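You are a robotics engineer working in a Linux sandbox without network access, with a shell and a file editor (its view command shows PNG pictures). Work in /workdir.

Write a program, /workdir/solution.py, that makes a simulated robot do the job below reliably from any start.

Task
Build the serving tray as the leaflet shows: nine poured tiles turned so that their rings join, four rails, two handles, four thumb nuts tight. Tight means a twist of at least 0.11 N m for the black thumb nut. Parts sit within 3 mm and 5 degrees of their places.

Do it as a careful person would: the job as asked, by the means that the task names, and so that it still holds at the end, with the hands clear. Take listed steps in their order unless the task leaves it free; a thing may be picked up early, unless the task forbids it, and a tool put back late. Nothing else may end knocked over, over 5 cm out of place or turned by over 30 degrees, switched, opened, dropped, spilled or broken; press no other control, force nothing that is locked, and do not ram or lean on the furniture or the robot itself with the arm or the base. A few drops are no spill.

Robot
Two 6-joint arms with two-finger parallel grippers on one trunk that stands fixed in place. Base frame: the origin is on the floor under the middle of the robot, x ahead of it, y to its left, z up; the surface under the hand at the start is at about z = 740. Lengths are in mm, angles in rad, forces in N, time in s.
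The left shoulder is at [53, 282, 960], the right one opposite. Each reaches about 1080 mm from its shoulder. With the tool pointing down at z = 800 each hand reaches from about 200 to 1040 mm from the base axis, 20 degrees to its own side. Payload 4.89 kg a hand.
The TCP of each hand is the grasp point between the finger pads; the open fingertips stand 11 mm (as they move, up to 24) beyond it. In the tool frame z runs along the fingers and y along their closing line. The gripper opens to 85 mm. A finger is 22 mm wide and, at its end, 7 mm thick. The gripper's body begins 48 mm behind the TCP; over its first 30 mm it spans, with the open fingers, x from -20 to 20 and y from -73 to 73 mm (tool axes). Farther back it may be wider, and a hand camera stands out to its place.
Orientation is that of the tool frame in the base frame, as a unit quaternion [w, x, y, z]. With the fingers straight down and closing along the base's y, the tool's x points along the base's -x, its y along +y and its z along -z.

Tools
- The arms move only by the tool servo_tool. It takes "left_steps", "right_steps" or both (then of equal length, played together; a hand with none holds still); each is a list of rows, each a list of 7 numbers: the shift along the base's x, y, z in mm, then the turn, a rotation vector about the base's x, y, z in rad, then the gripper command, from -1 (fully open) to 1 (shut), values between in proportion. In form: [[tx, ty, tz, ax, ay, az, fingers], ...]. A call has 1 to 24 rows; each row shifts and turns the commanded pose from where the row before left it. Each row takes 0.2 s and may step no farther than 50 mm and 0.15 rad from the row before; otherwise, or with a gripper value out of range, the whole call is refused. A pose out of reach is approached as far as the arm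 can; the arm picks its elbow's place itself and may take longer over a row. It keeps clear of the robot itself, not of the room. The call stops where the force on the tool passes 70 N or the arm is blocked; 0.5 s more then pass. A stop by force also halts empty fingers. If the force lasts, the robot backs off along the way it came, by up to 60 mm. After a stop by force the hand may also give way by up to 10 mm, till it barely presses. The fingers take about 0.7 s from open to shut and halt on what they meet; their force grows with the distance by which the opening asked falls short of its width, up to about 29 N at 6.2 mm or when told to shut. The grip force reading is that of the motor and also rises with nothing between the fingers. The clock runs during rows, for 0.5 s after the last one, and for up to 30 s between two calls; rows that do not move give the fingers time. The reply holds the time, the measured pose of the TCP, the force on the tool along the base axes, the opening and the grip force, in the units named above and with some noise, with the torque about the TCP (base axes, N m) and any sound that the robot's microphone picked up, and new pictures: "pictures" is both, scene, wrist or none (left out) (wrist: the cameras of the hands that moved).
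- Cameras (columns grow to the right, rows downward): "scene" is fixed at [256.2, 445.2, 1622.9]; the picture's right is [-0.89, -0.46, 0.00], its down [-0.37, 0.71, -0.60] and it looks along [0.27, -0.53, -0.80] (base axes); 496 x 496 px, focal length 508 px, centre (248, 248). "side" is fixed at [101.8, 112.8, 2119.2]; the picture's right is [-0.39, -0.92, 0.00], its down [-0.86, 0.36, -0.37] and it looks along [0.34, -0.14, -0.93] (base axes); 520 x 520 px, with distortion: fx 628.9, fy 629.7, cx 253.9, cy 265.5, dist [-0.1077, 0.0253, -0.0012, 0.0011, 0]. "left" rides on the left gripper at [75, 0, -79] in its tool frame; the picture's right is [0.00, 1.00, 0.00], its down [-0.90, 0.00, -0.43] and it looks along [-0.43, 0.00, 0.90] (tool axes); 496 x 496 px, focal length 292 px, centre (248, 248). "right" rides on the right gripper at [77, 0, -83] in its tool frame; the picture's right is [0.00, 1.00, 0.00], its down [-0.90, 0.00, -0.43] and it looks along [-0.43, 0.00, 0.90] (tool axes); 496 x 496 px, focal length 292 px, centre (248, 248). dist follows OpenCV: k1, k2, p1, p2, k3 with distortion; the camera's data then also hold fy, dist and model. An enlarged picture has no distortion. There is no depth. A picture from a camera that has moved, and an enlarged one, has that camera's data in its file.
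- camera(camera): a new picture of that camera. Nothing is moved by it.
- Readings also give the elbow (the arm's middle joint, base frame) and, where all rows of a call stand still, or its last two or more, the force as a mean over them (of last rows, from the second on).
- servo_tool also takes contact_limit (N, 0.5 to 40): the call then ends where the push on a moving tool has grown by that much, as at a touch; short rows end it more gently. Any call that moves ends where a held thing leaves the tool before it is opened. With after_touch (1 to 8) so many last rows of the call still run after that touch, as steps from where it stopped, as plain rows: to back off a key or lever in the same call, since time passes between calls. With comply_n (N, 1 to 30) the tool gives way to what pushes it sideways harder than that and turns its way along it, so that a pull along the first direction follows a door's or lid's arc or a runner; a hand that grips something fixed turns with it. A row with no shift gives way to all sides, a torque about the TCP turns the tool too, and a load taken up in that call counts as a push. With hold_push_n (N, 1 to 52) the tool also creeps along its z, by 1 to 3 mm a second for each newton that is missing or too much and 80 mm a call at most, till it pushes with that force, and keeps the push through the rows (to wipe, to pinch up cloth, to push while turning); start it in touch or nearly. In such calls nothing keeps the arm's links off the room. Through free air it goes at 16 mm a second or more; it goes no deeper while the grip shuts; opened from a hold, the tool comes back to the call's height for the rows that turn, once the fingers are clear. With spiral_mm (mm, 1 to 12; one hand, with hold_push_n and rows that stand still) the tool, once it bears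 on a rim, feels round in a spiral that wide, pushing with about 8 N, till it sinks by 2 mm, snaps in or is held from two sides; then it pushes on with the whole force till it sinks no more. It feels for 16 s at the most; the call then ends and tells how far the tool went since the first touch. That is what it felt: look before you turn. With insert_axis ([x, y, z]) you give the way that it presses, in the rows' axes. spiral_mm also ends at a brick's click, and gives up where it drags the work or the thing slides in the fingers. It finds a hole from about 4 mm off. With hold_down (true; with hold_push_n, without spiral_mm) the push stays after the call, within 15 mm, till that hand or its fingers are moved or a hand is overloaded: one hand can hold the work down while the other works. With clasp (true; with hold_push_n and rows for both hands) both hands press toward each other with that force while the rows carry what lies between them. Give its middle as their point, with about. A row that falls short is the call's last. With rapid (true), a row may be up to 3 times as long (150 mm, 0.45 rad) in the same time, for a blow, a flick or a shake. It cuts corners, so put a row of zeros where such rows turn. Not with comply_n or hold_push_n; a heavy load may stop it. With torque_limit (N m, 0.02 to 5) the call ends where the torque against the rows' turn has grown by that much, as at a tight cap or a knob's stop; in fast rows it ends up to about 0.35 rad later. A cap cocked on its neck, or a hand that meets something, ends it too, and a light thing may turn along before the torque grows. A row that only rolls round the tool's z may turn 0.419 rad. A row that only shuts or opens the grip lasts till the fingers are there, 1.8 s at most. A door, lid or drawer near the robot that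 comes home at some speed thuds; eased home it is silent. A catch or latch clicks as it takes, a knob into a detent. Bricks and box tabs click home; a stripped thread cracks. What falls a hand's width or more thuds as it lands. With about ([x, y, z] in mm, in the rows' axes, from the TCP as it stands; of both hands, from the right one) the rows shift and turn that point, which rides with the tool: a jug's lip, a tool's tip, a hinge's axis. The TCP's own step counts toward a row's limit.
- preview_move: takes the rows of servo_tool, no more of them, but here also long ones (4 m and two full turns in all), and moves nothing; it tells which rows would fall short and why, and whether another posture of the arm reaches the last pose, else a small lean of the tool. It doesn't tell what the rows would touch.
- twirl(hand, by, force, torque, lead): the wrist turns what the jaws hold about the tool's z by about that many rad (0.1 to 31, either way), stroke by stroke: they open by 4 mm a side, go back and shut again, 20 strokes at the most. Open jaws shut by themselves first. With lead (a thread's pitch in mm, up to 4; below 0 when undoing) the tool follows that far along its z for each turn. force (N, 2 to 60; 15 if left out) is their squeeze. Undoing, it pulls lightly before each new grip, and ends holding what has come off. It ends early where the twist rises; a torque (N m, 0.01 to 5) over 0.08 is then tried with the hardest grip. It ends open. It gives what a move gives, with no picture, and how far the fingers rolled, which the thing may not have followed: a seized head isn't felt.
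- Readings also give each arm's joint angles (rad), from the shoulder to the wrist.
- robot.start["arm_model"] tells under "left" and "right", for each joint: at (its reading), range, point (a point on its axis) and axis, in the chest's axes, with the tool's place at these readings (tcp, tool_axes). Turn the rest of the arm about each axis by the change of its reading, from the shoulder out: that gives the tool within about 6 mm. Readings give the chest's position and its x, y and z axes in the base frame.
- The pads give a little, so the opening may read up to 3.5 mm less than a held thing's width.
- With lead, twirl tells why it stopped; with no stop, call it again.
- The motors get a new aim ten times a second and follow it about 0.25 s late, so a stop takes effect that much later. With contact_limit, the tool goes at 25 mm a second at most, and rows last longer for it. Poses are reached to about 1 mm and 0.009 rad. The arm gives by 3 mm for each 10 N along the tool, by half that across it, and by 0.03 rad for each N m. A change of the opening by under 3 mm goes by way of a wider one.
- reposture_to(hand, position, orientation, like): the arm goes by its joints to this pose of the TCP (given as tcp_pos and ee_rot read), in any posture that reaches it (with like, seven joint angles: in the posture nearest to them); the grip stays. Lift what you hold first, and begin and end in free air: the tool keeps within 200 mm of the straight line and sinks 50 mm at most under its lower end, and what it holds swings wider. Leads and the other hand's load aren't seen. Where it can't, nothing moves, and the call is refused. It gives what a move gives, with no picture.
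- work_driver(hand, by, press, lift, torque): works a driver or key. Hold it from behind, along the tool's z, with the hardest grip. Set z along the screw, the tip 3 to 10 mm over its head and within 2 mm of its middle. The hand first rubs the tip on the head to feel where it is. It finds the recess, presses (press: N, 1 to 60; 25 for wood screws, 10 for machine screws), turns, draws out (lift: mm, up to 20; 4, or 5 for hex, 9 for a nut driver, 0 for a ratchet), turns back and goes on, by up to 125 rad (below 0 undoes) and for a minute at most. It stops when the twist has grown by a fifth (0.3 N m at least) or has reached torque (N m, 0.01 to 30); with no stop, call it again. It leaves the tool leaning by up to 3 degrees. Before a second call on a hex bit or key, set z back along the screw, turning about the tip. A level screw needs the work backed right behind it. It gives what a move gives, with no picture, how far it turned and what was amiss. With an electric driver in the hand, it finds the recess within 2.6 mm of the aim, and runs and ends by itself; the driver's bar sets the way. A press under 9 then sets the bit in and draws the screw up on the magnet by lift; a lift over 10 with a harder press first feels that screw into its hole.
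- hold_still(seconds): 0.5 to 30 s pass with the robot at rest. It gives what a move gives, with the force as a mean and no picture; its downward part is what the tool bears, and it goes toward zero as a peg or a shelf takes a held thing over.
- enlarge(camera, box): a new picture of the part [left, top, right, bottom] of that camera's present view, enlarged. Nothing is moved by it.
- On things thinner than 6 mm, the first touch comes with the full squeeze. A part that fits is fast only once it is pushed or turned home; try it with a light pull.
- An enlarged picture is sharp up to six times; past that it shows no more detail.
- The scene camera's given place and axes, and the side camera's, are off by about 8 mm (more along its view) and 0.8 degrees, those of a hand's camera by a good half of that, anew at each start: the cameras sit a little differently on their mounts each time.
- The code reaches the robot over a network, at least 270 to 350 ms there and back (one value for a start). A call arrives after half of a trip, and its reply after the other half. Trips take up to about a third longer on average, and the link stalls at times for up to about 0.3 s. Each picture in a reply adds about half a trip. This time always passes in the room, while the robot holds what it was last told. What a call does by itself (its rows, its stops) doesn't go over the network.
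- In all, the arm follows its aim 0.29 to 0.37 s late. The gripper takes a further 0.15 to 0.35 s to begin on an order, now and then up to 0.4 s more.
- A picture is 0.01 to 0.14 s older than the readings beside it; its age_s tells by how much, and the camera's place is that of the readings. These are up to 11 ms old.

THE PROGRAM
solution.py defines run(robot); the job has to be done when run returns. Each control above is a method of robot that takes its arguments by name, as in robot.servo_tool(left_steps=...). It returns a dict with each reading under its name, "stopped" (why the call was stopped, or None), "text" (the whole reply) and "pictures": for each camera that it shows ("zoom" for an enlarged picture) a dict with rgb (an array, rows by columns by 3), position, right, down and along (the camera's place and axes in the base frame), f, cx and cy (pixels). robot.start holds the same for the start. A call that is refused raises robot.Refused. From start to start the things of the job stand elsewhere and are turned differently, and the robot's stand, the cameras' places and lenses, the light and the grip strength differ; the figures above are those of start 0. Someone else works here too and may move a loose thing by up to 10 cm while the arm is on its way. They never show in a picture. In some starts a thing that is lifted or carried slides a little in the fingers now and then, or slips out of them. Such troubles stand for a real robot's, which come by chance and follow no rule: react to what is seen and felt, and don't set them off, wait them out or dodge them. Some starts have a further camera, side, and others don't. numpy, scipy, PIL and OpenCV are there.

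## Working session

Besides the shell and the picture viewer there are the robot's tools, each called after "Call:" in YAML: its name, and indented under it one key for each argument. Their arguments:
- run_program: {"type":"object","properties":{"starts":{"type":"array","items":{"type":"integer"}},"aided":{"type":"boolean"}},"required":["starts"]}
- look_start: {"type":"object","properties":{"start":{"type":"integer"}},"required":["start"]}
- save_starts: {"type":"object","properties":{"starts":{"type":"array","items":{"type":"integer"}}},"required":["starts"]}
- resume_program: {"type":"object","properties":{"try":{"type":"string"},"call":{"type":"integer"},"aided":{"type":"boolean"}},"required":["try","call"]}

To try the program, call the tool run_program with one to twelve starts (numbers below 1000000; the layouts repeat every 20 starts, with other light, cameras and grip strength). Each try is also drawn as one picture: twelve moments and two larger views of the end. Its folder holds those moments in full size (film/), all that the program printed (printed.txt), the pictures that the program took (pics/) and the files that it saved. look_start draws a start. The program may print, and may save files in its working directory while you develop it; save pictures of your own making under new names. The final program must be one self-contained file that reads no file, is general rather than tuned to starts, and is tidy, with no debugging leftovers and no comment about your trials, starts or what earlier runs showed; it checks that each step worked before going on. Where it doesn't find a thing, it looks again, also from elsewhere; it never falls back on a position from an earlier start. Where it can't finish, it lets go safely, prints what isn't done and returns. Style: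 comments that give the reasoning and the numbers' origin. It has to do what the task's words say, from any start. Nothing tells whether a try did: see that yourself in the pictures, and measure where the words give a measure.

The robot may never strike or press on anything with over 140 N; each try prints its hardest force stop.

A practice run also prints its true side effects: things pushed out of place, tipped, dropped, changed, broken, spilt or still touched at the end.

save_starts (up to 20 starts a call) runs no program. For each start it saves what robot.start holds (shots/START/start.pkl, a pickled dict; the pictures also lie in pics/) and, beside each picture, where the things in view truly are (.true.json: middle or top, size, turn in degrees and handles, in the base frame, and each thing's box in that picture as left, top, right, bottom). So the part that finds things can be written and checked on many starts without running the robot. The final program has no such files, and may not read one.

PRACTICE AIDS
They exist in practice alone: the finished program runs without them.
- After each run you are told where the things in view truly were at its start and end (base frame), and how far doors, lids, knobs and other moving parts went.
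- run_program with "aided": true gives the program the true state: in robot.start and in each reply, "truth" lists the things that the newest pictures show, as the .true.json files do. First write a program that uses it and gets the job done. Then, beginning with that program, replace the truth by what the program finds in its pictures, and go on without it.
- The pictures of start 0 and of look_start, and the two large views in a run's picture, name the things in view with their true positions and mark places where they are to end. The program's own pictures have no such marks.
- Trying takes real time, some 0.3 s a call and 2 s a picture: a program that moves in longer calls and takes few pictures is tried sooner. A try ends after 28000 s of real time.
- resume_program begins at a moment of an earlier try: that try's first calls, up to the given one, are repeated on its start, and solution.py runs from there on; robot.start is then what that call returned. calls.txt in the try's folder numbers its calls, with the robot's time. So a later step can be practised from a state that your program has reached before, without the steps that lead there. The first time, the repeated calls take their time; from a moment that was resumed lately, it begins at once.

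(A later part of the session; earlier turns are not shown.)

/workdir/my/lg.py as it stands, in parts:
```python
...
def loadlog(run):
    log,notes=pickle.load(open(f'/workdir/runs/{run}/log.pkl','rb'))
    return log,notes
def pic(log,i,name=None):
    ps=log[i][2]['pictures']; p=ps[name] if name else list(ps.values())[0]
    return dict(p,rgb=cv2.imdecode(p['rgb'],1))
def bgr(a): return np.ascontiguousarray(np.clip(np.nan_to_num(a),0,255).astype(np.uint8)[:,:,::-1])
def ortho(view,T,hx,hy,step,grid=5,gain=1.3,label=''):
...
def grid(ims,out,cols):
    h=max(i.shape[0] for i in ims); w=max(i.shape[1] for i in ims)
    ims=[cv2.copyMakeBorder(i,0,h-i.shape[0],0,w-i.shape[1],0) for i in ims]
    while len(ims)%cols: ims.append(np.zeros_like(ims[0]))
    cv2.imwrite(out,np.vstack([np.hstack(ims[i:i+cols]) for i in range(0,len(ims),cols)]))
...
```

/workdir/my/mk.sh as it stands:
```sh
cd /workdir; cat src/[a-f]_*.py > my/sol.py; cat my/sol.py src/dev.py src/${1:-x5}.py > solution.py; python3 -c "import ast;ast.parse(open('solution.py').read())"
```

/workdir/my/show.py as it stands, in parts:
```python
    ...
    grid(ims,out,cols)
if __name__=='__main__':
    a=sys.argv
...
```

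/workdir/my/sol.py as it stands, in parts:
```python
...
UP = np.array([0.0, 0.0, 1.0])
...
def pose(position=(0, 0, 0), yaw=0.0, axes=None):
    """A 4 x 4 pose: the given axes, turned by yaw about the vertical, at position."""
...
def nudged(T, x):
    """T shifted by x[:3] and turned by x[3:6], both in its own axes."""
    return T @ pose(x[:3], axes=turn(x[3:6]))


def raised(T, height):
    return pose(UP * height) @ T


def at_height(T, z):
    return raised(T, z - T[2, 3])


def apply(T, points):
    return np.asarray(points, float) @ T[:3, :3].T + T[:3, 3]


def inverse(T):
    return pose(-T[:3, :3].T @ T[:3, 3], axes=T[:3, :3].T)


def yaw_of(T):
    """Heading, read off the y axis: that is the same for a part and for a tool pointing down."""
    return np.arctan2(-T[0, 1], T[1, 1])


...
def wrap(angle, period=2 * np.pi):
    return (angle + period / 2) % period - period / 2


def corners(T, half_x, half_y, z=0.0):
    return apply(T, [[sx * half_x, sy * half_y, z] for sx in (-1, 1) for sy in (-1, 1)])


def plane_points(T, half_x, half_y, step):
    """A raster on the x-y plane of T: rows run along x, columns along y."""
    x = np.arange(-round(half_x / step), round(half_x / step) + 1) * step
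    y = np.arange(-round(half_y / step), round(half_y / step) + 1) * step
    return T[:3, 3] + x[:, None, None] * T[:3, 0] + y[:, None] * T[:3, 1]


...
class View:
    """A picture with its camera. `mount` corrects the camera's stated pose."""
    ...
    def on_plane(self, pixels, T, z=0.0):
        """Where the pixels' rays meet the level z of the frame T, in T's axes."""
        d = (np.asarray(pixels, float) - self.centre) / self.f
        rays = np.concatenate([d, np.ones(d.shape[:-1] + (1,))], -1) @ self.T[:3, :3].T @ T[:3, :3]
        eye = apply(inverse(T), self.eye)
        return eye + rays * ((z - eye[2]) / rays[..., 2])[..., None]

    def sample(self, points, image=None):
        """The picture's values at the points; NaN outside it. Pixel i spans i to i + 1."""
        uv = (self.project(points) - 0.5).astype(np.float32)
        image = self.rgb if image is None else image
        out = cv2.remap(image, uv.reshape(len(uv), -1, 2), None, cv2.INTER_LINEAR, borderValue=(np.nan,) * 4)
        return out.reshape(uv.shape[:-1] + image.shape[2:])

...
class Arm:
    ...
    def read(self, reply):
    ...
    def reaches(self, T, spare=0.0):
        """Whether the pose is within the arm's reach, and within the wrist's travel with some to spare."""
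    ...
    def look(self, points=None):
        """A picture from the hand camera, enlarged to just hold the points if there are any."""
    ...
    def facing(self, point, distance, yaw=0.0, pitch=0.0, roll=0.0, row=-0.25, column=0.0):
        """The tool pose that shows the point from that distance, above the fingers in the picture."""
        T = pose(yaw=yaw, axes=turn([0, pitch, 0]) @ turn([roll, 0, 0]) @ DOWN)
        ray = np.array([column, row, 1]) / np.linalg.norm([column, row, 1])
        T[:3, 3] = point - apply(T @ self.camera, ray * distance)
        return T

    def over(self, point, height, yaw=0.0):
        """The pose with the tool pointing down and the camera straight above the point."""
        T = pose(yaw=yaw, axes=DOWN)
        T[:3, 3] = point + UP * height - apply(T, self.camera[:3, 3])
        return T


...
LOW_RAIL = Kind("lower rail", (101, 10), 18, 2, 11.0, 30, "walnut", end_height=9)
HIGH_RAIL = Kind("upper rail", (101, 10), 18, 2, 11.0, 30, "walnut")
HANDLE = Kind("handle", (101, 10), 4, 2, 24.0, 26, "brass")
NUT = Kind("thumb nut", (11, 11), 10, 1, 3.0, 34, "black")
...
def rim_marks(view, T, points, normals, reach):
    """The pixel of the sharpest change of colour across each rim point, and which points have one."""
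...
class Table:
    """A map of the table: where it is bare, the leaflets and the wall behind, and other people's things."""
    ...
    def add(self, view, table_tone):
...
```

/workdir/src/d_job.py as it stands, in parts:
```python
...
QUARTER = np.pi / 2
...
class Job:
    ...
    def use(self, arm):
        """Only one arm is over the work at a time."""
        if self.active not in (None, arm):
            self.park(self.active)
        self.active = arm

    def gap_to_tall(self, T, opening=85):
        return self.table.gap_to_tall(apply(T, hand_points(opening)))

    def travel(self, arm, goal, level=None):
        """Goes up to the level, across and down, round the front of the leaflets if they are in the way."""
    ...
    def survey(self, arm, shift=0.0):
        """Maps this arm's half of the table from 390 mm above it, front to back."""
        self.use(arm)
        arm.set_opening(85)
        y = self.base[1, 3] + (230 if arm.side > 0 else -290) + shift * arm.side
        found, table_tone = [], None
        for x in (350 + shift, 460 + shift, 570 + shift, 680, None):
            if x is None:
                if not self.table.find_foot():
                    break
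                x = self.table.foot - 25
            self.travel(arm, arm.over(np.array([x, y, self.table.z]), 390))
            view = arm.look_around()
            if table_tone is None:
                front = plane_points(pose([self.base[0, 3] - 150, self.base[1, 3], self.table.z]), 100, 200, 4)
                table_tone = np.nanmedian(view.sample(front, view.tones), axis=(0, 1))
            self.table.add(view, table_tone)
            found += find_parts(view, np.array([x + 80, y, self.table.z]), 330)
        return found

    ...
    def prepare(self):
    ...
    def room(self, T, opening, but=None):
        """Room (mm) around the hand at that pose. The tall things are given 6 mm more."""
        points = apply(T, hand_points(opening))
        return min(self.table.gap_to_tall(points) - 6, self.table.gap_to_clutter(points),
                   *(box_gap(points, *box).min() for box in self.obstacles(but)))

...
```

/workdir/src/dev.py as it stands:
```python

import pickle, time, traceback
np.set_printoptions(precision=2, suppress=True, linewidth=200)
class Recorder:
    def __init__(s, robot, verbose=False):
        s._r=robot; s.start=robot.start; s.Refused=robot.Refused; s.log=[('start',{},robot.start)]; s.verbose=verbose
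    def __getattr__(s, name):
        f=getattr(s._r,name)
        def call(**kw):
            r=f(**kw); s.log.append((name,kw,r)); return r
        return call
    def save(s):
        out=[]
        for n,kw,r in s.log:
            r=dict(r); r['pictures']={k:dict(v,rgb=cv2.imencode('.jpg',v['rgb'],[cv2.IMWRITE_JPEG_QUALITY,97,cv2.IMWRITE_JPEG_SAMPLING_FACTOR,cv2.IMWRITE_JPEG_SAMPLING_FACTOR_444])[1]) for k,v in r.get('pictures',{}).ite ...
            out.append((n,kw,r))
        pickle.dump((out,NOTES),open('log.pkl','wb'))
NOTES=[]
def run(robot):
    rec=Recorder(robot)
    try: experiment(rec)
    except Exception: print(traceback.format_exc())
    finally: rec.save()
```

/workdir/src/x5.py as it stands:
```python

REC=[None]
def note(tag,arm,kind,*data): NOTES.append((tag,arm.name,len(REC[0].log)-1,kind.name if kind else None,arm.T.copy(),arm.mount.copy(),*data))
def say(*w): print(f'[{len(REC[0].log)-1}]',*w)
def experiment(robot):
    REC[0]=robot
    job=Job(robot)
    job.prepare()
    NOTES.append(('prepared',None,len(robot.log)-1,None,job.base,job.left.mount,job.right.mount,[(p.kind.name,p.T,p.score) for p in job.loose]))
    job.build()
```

View /workdir/my/o.png

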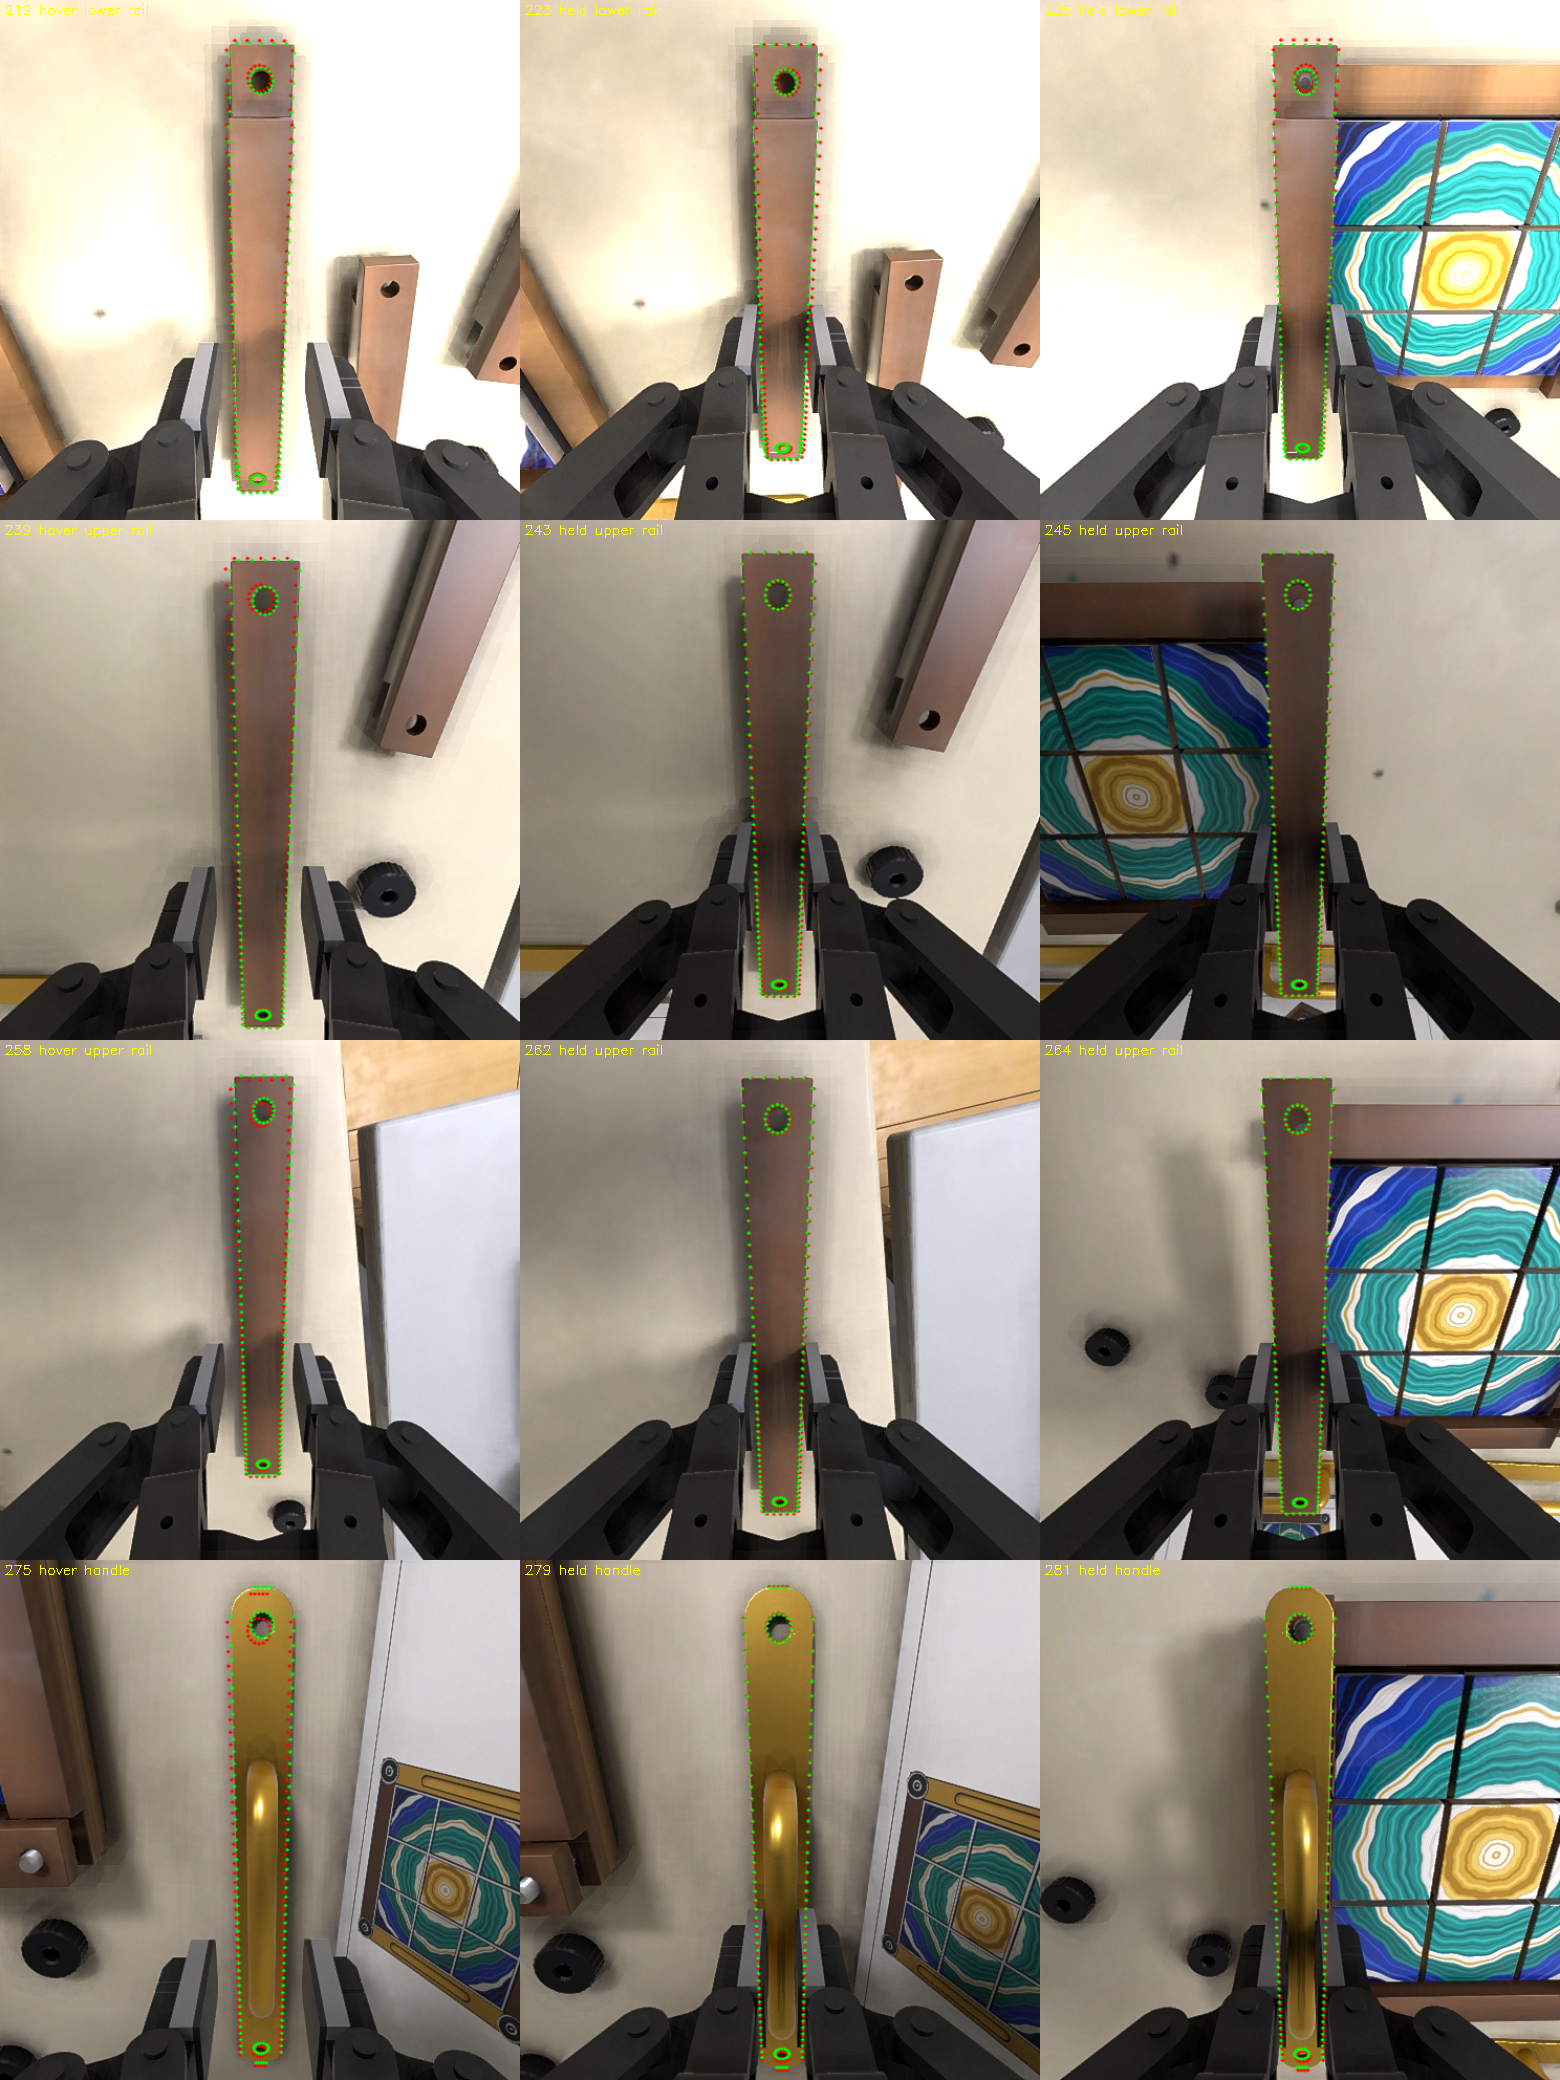

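```bash
cd /workdir && python3 - <<'EOF'
s=open('src/d_job.py').read()
s=s.replace("for x in (350 + shift, 460 + shift, 570 + shift, 680, None):","for x in (310 + shift, 425 + shift, 540 + shift, 660, None):")
open('src/d_job.py','w').write(s)
open('src/x6.py','w').write('''
REC=[None]
def note(tag,arm,kind,*data): NOTES.append((tag,arm.name,len(REC[0].log)-1,kind.name if kind else None,arm.T.copy(),arm.mount.copy(),*data))
def say(*w): print(f'[{len(REC[0].log)-1}]',*w)
def experiment(robot):
    REC[0]=robot; t0=time.time()
    job=Job(robot)
    job.prepare()
    NOTES.append(('prepared',None,len(robot.log)-1,None,job.base,job.left.mount,job.right.mount,[(p.kind.name,p.T,p.score) for p in job.loose]))
    arm=job.left; job.use(arm)
    for p in job.loose:
        if p.kind in (LOW_RAIL,HIGH_RAIL):
            yaw=wrap(yaw_of(p.T)+QUARTER,np.pi)
            job.travel(arm,arm.over(p.T[:3,3],240,yaw))
            arm.look(corners(p.T,110,20,18)); note('rail',arm,p.kind,p.T,p.T)
    def orbit(tag,kind,T,point,size):
        for yaw,pitch in ((0,-0.3),(0,0.5),(1.5,0.5),(-1.5,0.5),(0,-0.0)):
            V=arm.facing(point,170,yaw,pitch)
            if arm.reaches(V) and job.gap_to_tall(V)>12 and job.room(V,85)>10:
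                job.travel(arm,V); arm.look(corners(pose(point),size,size)); note(tag,arm,kind,T,T)
    if int(job.base[0,3])%3==0:
        for kind in (NUT,HANDLE,LOW_RAIL,HIGH_RAIL):
            ps=[p for p in job.loose if p.kind is kind and p.T[1,3]>-100]
            if ps:
                p=min(ps,key=lambda p:p.T[0,3])
                orbit('geo',kind,p.T,apply(p.T,[0 if kind is NUT else 88,0,6]),16)
    say('real',time.time()-t0)
''')
EOF
sh my/mk.sh x6
```

```text
(no output)
```

Call:
run_program:
  starts: [46,47,48,49,50,51,52,53,54,55,56,57]

```text
start 46: the program ran to its end; ended at 146 s after 54 calls; force stops 0; side effects: none; picture: runs/012_start46/film.png
truly, at the start (base frame, mm): 
truly, at the end (base frame, mm): 
[15] calibrated left [562.68  44.57 752.24] -3.4691369723178935 [ 0.44  0.73  5.86 -0.    0.   -0.  ] 38
[38] calibrated right [563.1   44.64 752.48] -3.4558360470234266 [ 0.2   0.49 -9.24 -0.01 -0.   -0.01] 42
[48] stock {'middle tile': [], 'edge tile': [0.91, 0.91], 'corner tile': [0.91], 'lower rail': [0.92], 'upper rail': [0.83], 'handle': [], 'thumb nut': [0.94]} 480.0 399.0 300.0
[54] real 187.637779712677

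start 47: the program ran to its end; ended at 158 s after 58 calls; force stops 0; side effects: none; picture: runs/012_start47/film.png
truly, at the start (base frame, mm): 
truly, at the end (base frame, mm): 
[15] calibrated left [585.83  21.47 752.18] -0.11186527199575284 [ 0.31 -3.35 -8.79 -0.   -0.01  0.  ] 43
[38] calibrated right [586.14  21.15 752.01] -0.11209244036303462 [ 5.3  -4.6   1.72 -0.    0.01 -0.01] 45
[48] stock {'middle tile': [0.9], 'edge tile': [0.92, 0.92, 0.92, 0.91], 'corner tile': [0.92, 0.92, 0.92, 0.9], 'lower rail': [0.9, 0.9, 0.89], 'upper rail': [0.85], 'handle': [0.91, 0.9], 'thumb nut': [0.95, 0.94, 0.93, 0.93]} 801.0 408.0 207.0
[58] real 189.5513768196106

start 48: the program ran to its end; ended at 152 s after 58 calls; force stops 0; side effects: none; picture: runs/012_start48/film.png
truly, at the start (base frame, mm): 
truly, at the end (base frame, mm): 
[15] calibrated left [605.23 -68.29 752.16] -2.3699774339648463 [-4.64  6.82  4.82  0.    0.   -0.01] 45
[38] calibrated right [604.88 -67.93 752.54] -2.3355734963574757 [ 4.25 -1.57  3.97 -0.    0.    0.  ] 45
[48] stock {'middle tile': [0.9], 'edge tile': [0.93, 0.92, 0.92, 0.91], 'corner tile': [0.93, 0.93, 0.93, 0.9], 'lower rail': [0.89, 0.89], 'upper rail': [0.85, 0.79], 'handle': [0.91, 0.88], 'thumb nut': [0.94, 0.94, 0.94, 0.93]} 789.0 306.0 207.0
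[58] real 189.04177069664001

start 49: the program ran to its end; ended at 238 s after 91 calls; force stops 0; side effects: none; picture: runs/012_start49/film.png
truly, at the start (base frame, mm): 
truly, at the end (base frame, mm): 
[15] calibrated left [609.39  35.7  752.58] -3.05799649205019 [-0.62  2.75  2.02 -0.   -0.01  0.01] 41
[38] calibrated right [609.19  35.65 752.38] -2.953187427086815 [ 0.71  1.3  11.35 -0.01  0.01  0.01] 40
[48] stock {'middle tile': [0.89], 'edge tile': [0.93, 0.92, 0.92, 0.92], 'corner tile': [0.92, 0.92, 0.92, 0.91], 'lower rail': [0.87, 0.87], 'upper rail': [0.87, 0.78], 'handle': [0.91, 0.87], 'thumb nut': [0.93, 0.93, 0.92, 0.91]} 798.0 408.0 207.0
[91] real 230.4869875907898

start 50: the program ran to its end; ended at 153 s after 58 calls; force stops 0; side effects: none; picture: runs/012_start50/film.png
truly, at the start (base frame, mm): 
truly, at the end (base frame, mm): 
[15] calibrated left [557.2  137.54 752.09] 8.884688418241517 [-2.79 -1.52  1.45  0.   -0.    0.  ] 31
[38] calibrated right [557.21 137.25 752.27] 8.89658606362636 [-3.67  0.83  1.88  0.    0.   -0.  ] 40
[48] stock {'middle tile': [0.89], 'edge tile': [0.93, 0.92, 0.92, 0.92], 'corner tile': [0.92, 0.92, 0.91, 0.91], 'lower rail': [0.87, 0.85], 'upper rail': [0.83, 0.8], 'handle': [0.91, 0.88], 'thumb nut': [0.89, 0.88, 0.87, 0.84]} 900.0 507.0 300.0
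[58] real 184.05947589874268

start 51: the program ran to its end; ended at 144 s after 57 calls; force stops 0; side effects: none; picture: runs/012_start51/film.png
truly, at the start (base frame, mm): 
truly, at the end (base frame, mm): 
[15] calibrated left [655.39 -75.42 752.62] 2.0726380392787953 [-0.52 -4.62 -0.29  0.01 -0.   -0.  ] 44
[38] calibrated right [655.75 -75.65 752.21] 2.1519196293168186 [-0.09  1.56  4.23 -0.   -0.   -0.  ] 44
[48] stock {'middle tile': [0.9], 'edge tile': [0.93, 0.92, 0.92, 0.91], 'corner tile': [0.92, 0.91, 0.91, 0.89], 'lower rail': [0.89, 0.88], 'upper rail': [0.91, 0.81], 'handle': [0.92, 0.85], 'thumb nut': [0.96, 0.95, 0.92, 0.88]} 852.0 309.0 249.0
[57] real 166.77929592132568

start 52: the program ran to its end; ended at 158 s after 59 calls; force stops 0; side effects: none; picture: runs/012_start52/film.png
truly, at the start (base frame, mm): 
truly, at the end (base frame, mm): 
[15] calibrated left [631.71  91.26 752.52] -2.5953558777759977 [-3.31  3.12 -6.99 -0.01 -0.    0.  ] 40
[38] calibrated right [631.46  90.9  752.05] -2.5214769423359105 [ 3.36  1.41 -0.81 -0.01 -0.    0.  ] 45
[48] stock {'middle tile': [0.88], 'edge tile': [0.92, 0.92, 0.92, 0.92], 'corner tile': [0.91, 0.91, 0.91, 0.9], 'lower rail': [0.86, 0.85], 'upper rail': [0.84, 0.83], 'handle': [0.89, 0.84], 'thumb nut': [0.88, 0.87, 0.84, 0.75]} 849.0 459.0 249.0
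[59] real 183.2011501789093

start 53: the program ran to its end; ended at 238 s after 90 calls; force stops 0; side effects: none; picture: runs/012_start53/film.png
truly, at the start (base frame, mm): 
truly, at the end (base frame, mm): 
[15] calibrated left [603.68  31.59 752.32] -1.562089301241125 [-1.96  7.24 -0.36 -0.01 -0.    0.01] 45
[38] calibrated right [603.49  31.71 752.17] -1.6303598238113783 [ 3.76  0.13  7.15  0.01 -0.   -0.  ] 44
[48] stock {'middle tile': [0.86], 'edge tile': [0.93, 0.93, 0.92, 0.92], 'corner tile': [0.92, 0.91, 0.91, 0.9], 'lower rail': [0.89, 0.86], 'upper rail': [0.82, 0.76], 'handle': [0.91, 0.88], 'thumb nut': [0.92, 0.91, 0.89, 0.89]} 804.0 408.0 207.0
[90] real 240.54945492744446

start 54: the program ran to its end; ended at 154 s after 59 calls; force stops 0; side effects: none; picture: runs/012_start54/film.png
truly, at the start (base frame, mm): 
truly, at the end (base frame, mm): 
[15] calibrated left [673.39 -12.11 752.07] -1.4982929633284991 [-2.87  0.54  1.85  0.    0.01 -0.01] 15
[38] calibrated right [673.78 -12.23 752.4 ] -1.4883707226798142 [-0.91  1.27 -6.2  -0.    0.    0.  ] 42
[48] stock {'middle tile': [0.84], 'edge tile': [0.91, 0.91, 0.9, 0.89], 'corner tile': [0.9, 0.9, 0.89, 0.88], 'lower rail': [0.87, 0.87], 'upper rail': [0.78, 0.75], 'handle': [0.89, 0.82], 'thumb nut': [0.89, 0.87, 0.86, 0.85]} 849.0 357.0 249.0
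[59] real 183.98769855499268

start 55: the program ran to its end; ended at 161 s after 59 calls; force stops 0; side effects: none; picture: runs/012_start55/film.png
truly, at the start (base frame, mm): 
truly, at the end (base frame, mm): 
[15] calibrated left [725.5  141.36 752.11] -5.251614544771878 [-4.52 -5.18 11.56 -0.    0.   -0.01] 28
[38] calibrated right [725.89 141.21 751.9 ] -5.169226905416017 [ 0.9  -1.51 -3.18  0.    0.    0.01] 27
[48] stock {'middle tile': [0.9], 'edge tile': [0.93, 0.93, 0.93, 0.91], 'corner tile': [0.92, 0.91, 0.91, 0.9], 'lower rail': [0.92, 0.88], 'upper rail': [0.9, 0.88], 'handle': [0.92, 0.92], 'thumb nut': [0.94, 0.93, 0.93, 0.92]} 891.0 459.0 300.0
[59] real 178.07907938957214

start 56: the program ran to its end; ended at 161 s after 59 calls; force stops 0; side effects: none; picture: runs/012_start56/film.png
truly, at the start (base frame, mm): 
truly, at the end (base frame, mm): 
[15] calibrated left [553.33  40.65 752.17] 4.534866680086831 [-1.26  0.99 -4.54 -0.    0.   -0.  ] 44
[38] calibrated right [553.23  41.13 752.29] 4.6171861232865234 [ 2.84  2.32 -1.01 -0.    0.   -0.  ] 45
[48] stock {'middle tile': [0.88], 'edge tile': [0.93, 0.92, 0.92, 0.89], 'corner tile': [0.91, 0.91, 0.91, 0.89], 'lower rail': [0.91, 0.88, 0.88], 'upper rail': [0.88], 'handle': [0.91, 0.88], 'thumb nut': [0.95, 0.94, 0.92, 0.9]} 798.0 408.0 207.0
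[59] real 190.30933594703674

start 57: the program ran to its end; ended at 147 s after 58 calls; force stops 0; side effects: none; picture: runs/012_start57/film.png
truly, at the start (base frame, mm): 
truly, at the end (base frame, mm): 
[15] calibrated left [715.59  31.76 752.2 ] 1.1111533141979568 [ 4.87  0.33  1.71  0.   -0.   -0.01] 42
[38] calibrated right [715.98  31.84 752.14] 1.1498482818096512 [ 0.47 -4.56 -2.74  0.   -0.01  0.  ] 45
[48] stock {'middle tile': [0.9], 'edge tile': [0.93, 0.93, 0.93, 0.92], 'corner tile': [0.92, 0.92, 0.91, 0.91], 'lower rail': [0.9, 0.88], 'upper rail': [0.88, 0.88], 'handle': [0.88, 0.76], 'thumb nut': [0.93, 0.92, 0.81, 0.76]} 897.0 408.0 300.0
[58] real 165.37996673583984
```

```bash
cd /workdir && cat > my/sv.py <<'EOF'
from show import *
def runname(r):
    return sorted(glob.glob(f'/workdir/runs/*_start{r}'))[-1].split('/')[-1]
def surveys(run):
    log,notes=loadlog(run); P=[n for n in notes if n[0]=='prepared'][0]; out=[]
    for i in range(P[2]+1):
        if log[i][0]=='camera':
            name=log[i][1]['camera']; v=View(pic(log,i),P[5] if name=='left' else P[6])
            if abs(v.eye[2]-1130)<15 and abs(v.T[2,2]+0.903)<0.012:
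                v.rgb[272:]=v.tones[272:]=np.nan; v.name=name; out.append(v)
    return out,P
def mosaic(vs,C,hx,hy,step):
    P=plane_points(C,hx,hy,step); canvas=np.zeros(P.shape,np.float32); best=np.full(P.shape[:2],9.)
    for v in vs:
        im=v.sample(P); ang=np.linalg.norm(P[...,:2]-v.eye[:2],axis=-1)/400; m=np.isfinite(im[...,0])&(ang<best); canvas[m]=im[m]; best[m]=ang[m]
    return canvas
if __name__=='__main__':
    ims=[]
    for r in map(int,sys.argv[1:]):
        vs,P=surveys(runname(r)); base=P[4]; t=Table(740.)
        for name in ('left','right'):
            tt=None
            for v in [v for v in vs if v.name==name]:
                if tt is None:
                    front = plane_points(pose([base[0, 3] - 150, base[1, 3], 740]), 100, 200, 4)
                    tt = np.nanmedian(v.sample(front, v.tones), axis=(0, 1))
                t.add(v,tt)
        im=bgr(mosaic(vs,pose([660,0,740]),510,690,3.)); cv2.putText(im,str(r),(5,15),0,.6,(0,255,255),1)
        m=np.stack([t.paper*255,t.bare*160,t.seen*80],-1).astype(np.uint8)
        ims+=[im,m]
    grid(ims,'/workdir/my/o.png',4)
EOF
python3 my/sv.py 46 47 50 52 54 55 56 57
```

```text
(no output)
```

View /workdir/my/o.png

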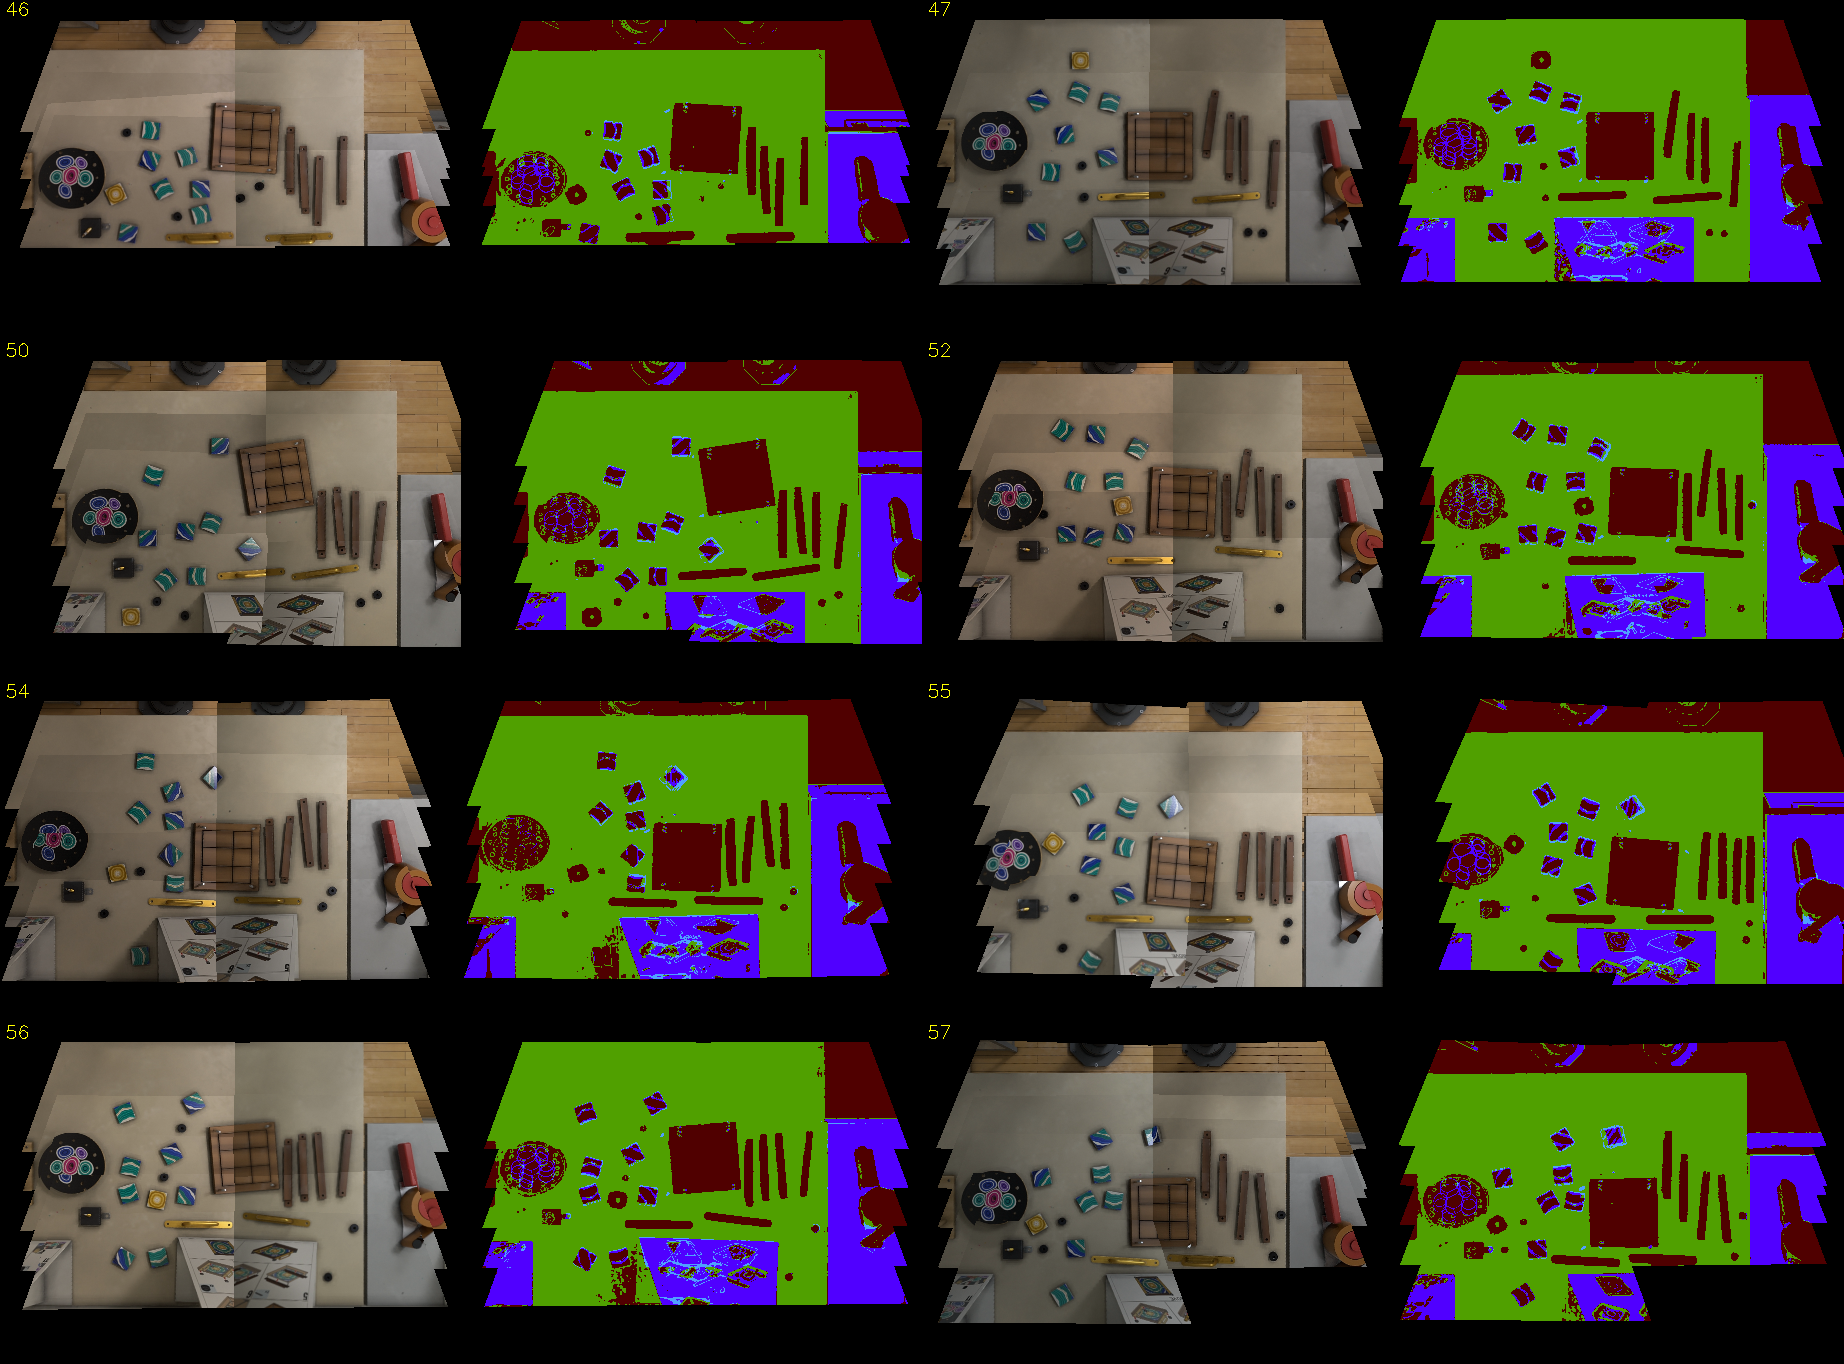

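```bash
cd /workdir && python3 my/show.py 012_start53 geo - 4 450
```

```text
(no output)
```

View /workdir/my/o.png

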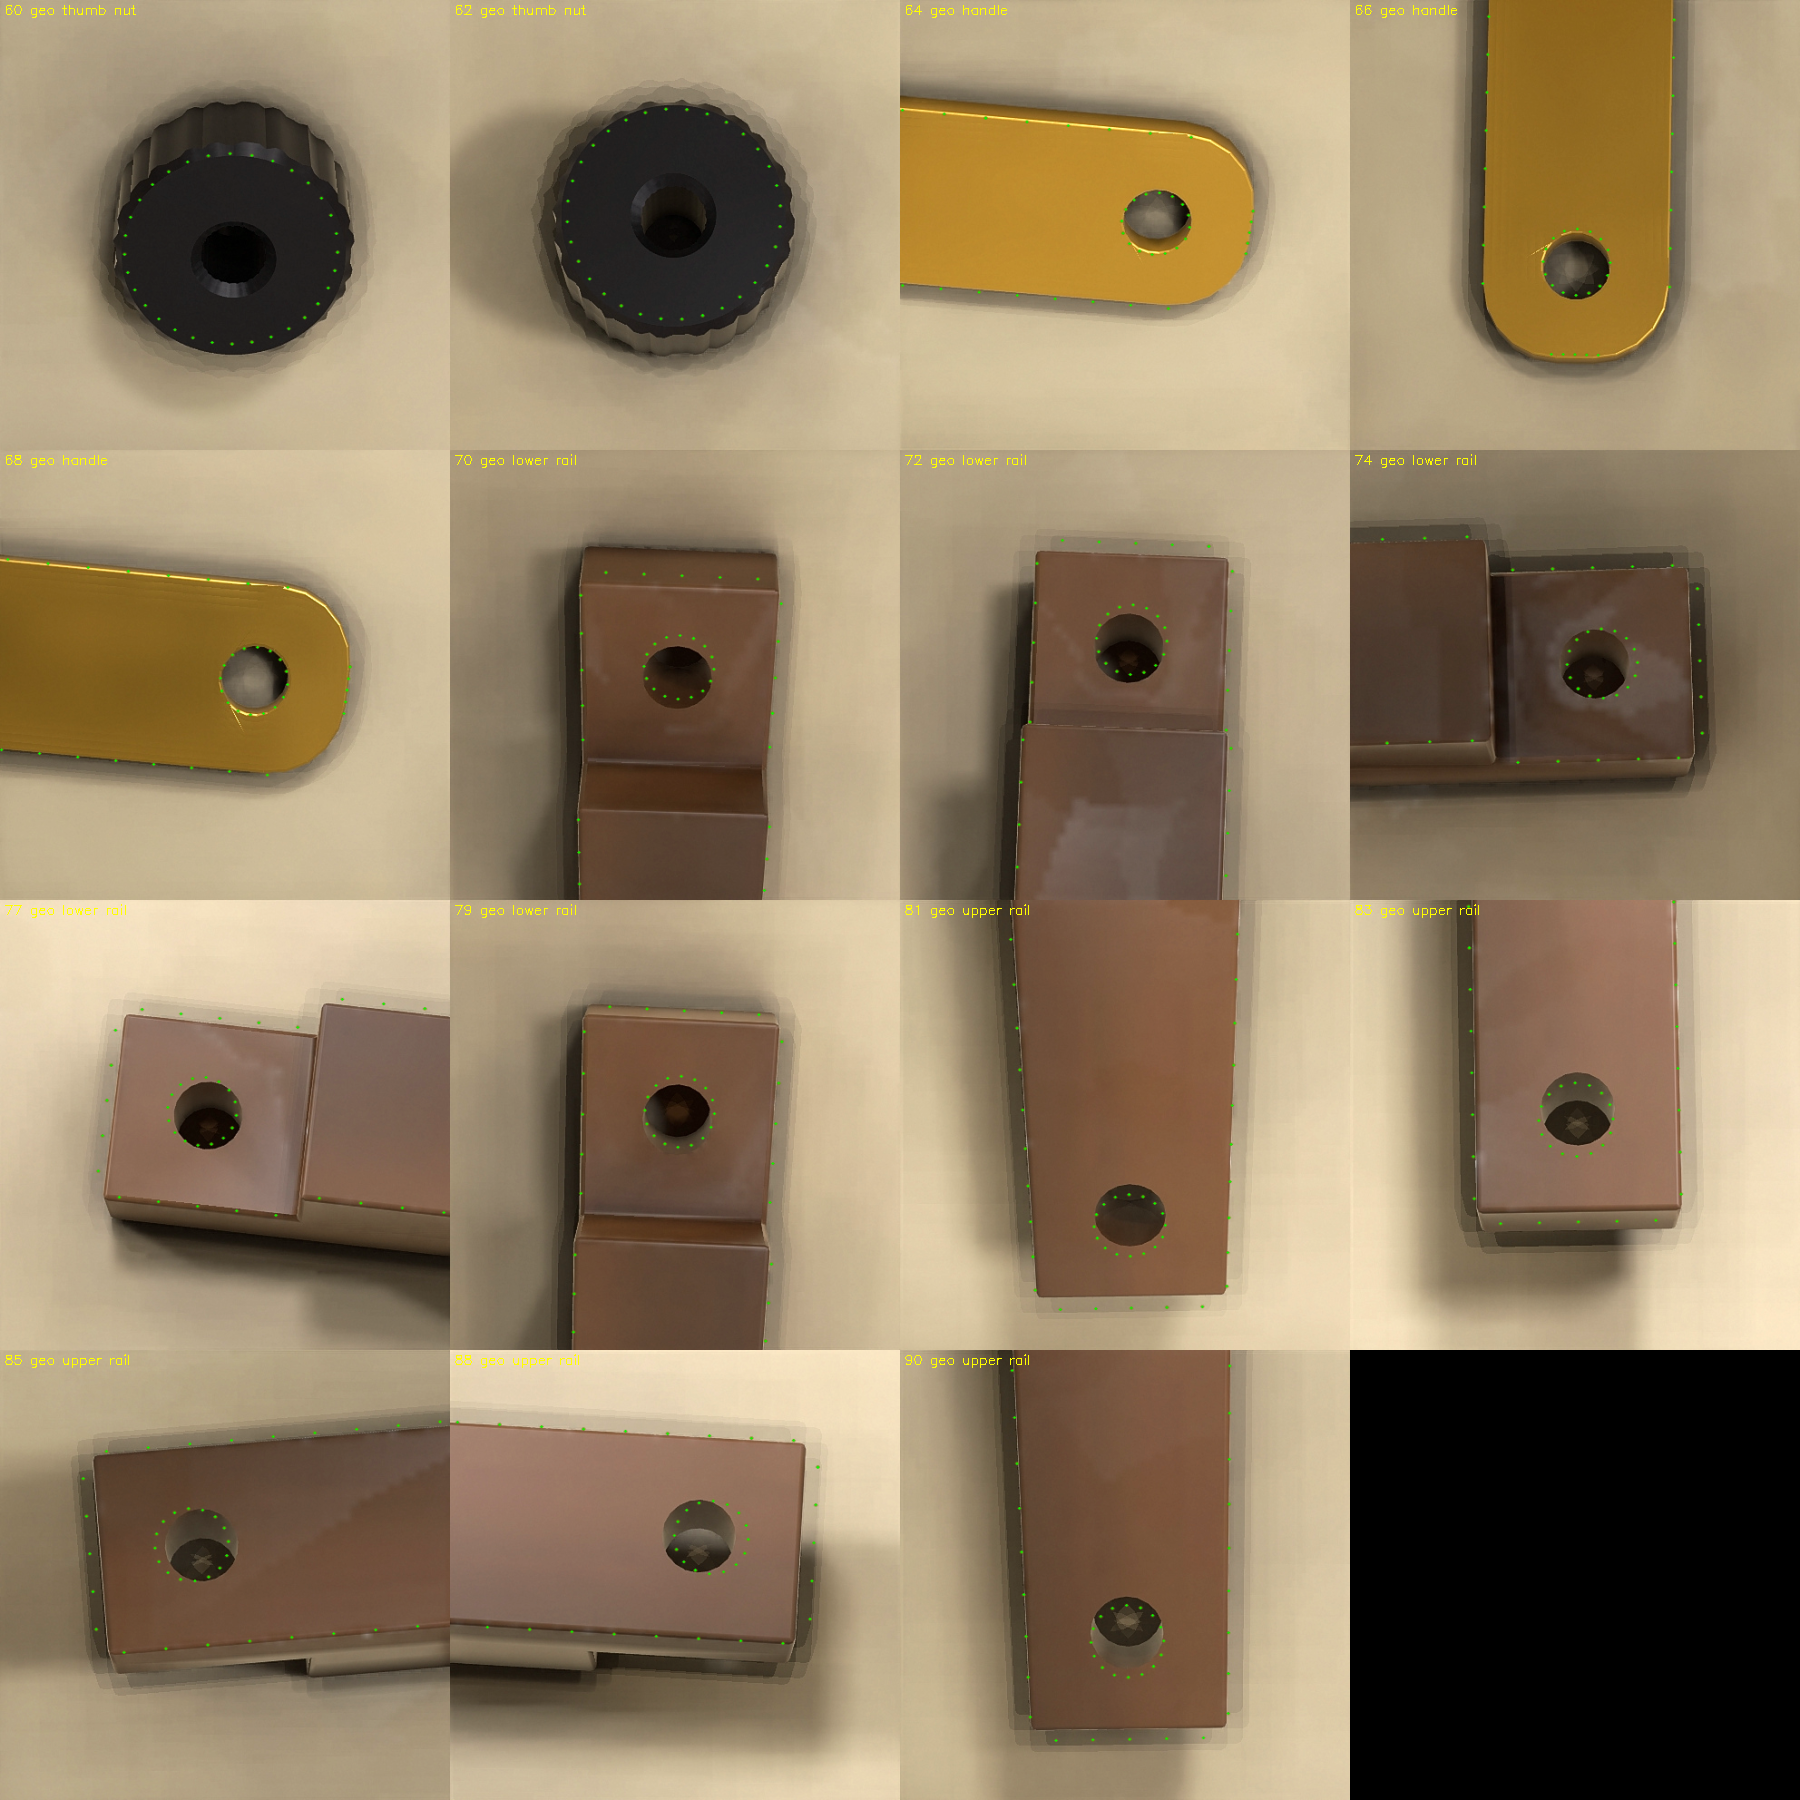

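```bash
cd /workdir && cat > my/t1.py <<'EOF'
from show import *
around=np.linspace(0,2*np.pi,48,endpoint=False); circle=np.stack([np.cos(around),np.sin(around),0*around],1)
def fit(views,T,model,p0,reaches=(1.5,1,.6,.5,.4),log=False):
    p=np.r_[0,0,0,p0].astype(float)
    if log:
        for v in views: v.rgb=60*np.log(v.rgb+4)
    for reach in reaches:
        TT=nudged(T,[p[0],p[1],0,0,0,p[2]]); pts,nn=model(p[3:]); marks=[rim_marks(v,TT,pts,nn,reach) for v in views]
        def err(q):
            TT=nudged(T,[q[0],q[1],0,0,0,q[2]]); pts,nn=model(q[3:])
            return np.r_[np.concatenate([((v.on_plane(px,TT,pts[:,2])-pts)*nn).sum(1)*f for v,(px,f) in zip(views,marks)]),q[2]*3]
        p=least_squares(err,p,loss='cauchy',f_scale=0.12).x
    e=err(p); return p,(np.abs(e[e!=0])<0.15).mean(),(e!=0).sum()
for run in ('012_start53','012_start49'):
    log,notes=loadlog(run)
    def V(k): 
        ns=[n for n in notes if n[0]=='geo' and n[3]==k]; return [View(pic(log,n[2]),n[5]) for n in ns],at_height(ns[0][6],740)
    vs,T=V('thumb nut'); print(len(vs))
    print('nut',fit(vs,T,lambda p:(np.r_[circle*p[0],circle*p[1]]+UP*p[2],np.r_[circle,circle]),[11.5,4.4,11],log=True))
    def longm(p):
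        xs=np.linspace(78,92,15); a=[[x,s*p[0],p[2]] for x in xs for s in (-1,1)]; n=[[0,s,0] for x in xs for s in (-1,1)]
        e=[[91+p[3],y,p[2]] for y in np.linspace(-2,2,9)]
        return np.r_[a,e,circle*p[1]+[91,0,p[2]]],np.r_[n,[[1,0,0]]*9,circle]
    for k,h in (('handle',3.5),('lower rail',9),('upper rail',18)):
        vs,T=V(k); print(k,len(vs),fit(vs,T,longm,[10,3.6,h,10]))
EOF
python3 my/t1.py
```

```text
2
nut (array([ 0.01,  0.25,  0.  ,  0.  ,  0.  , 11.48]), np.float64(0.7172774869109948), np.int64(191))
handle 3 (array([ 0.2 , -0.21,  0.  , 10.05,  3.53,  3.41, 10.  ]), np.float64(1.0), np.int64(262))
lower rail 5 (array([-0.82,  1.12, -0.01,  9.95,  3.49,  9.13,  9.99]), np.float64(0.7553956834532374), np.int64(417))
upper rail 5 (array([-1.07,  0.65, -0.01,  9.82,  3.52, 18.22,  9.89]), np.float64(0.7798165137614679), np.int64(436))
1
nut (array([  3.42,  50.48,   0.  ,   0.  ,   0.  , 168.92]), np.float64(1.0), np.int64(1))
handle 4 (array([ 0.35, -0.13, -0.  , 10.05,  3.54,  3.62, 10.03]), np.float64(1.0), np.int64(349))
lower rail 5 (array([-0.31,  1.58, -0.01,  9.84,  3.49,  9.48,  9.64]), np.float64(0.8294392523364486), np.int64(428))
upper rail 5 (array([-0.1 ,  1.8 , -0.02,  9.81,  3.5 , 18.74,  9.9 ]), np.float64(0.7050359712230215), np.int64(417))
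```

```bash
cd /workdir && cat > my/t1.py <<'EOF'
from show import *
log,notes=loadlog('012_start53')
ns=[n for n in notes if n[0]=='geo' and n[3]=='thumb nut']; ims=[]
for n in ns:
    v=View(pic(log,n[2]),n[5]); T=pose([n[6][0,3],n[6][1,3],740.2]); print(apply(inverse(T),v.eye))
    for z in (11.5,0):
        ims.append(ortho(v,raised(T,z),16,16,0.04,2,gain=2.5,label=f'z={z}'))
grid(ims,'my/o.png',2)
EOF
python3 my/t1.py
```

```text
[-82.69   0.43 154.27]
[  3.4   49.   169.14]
```

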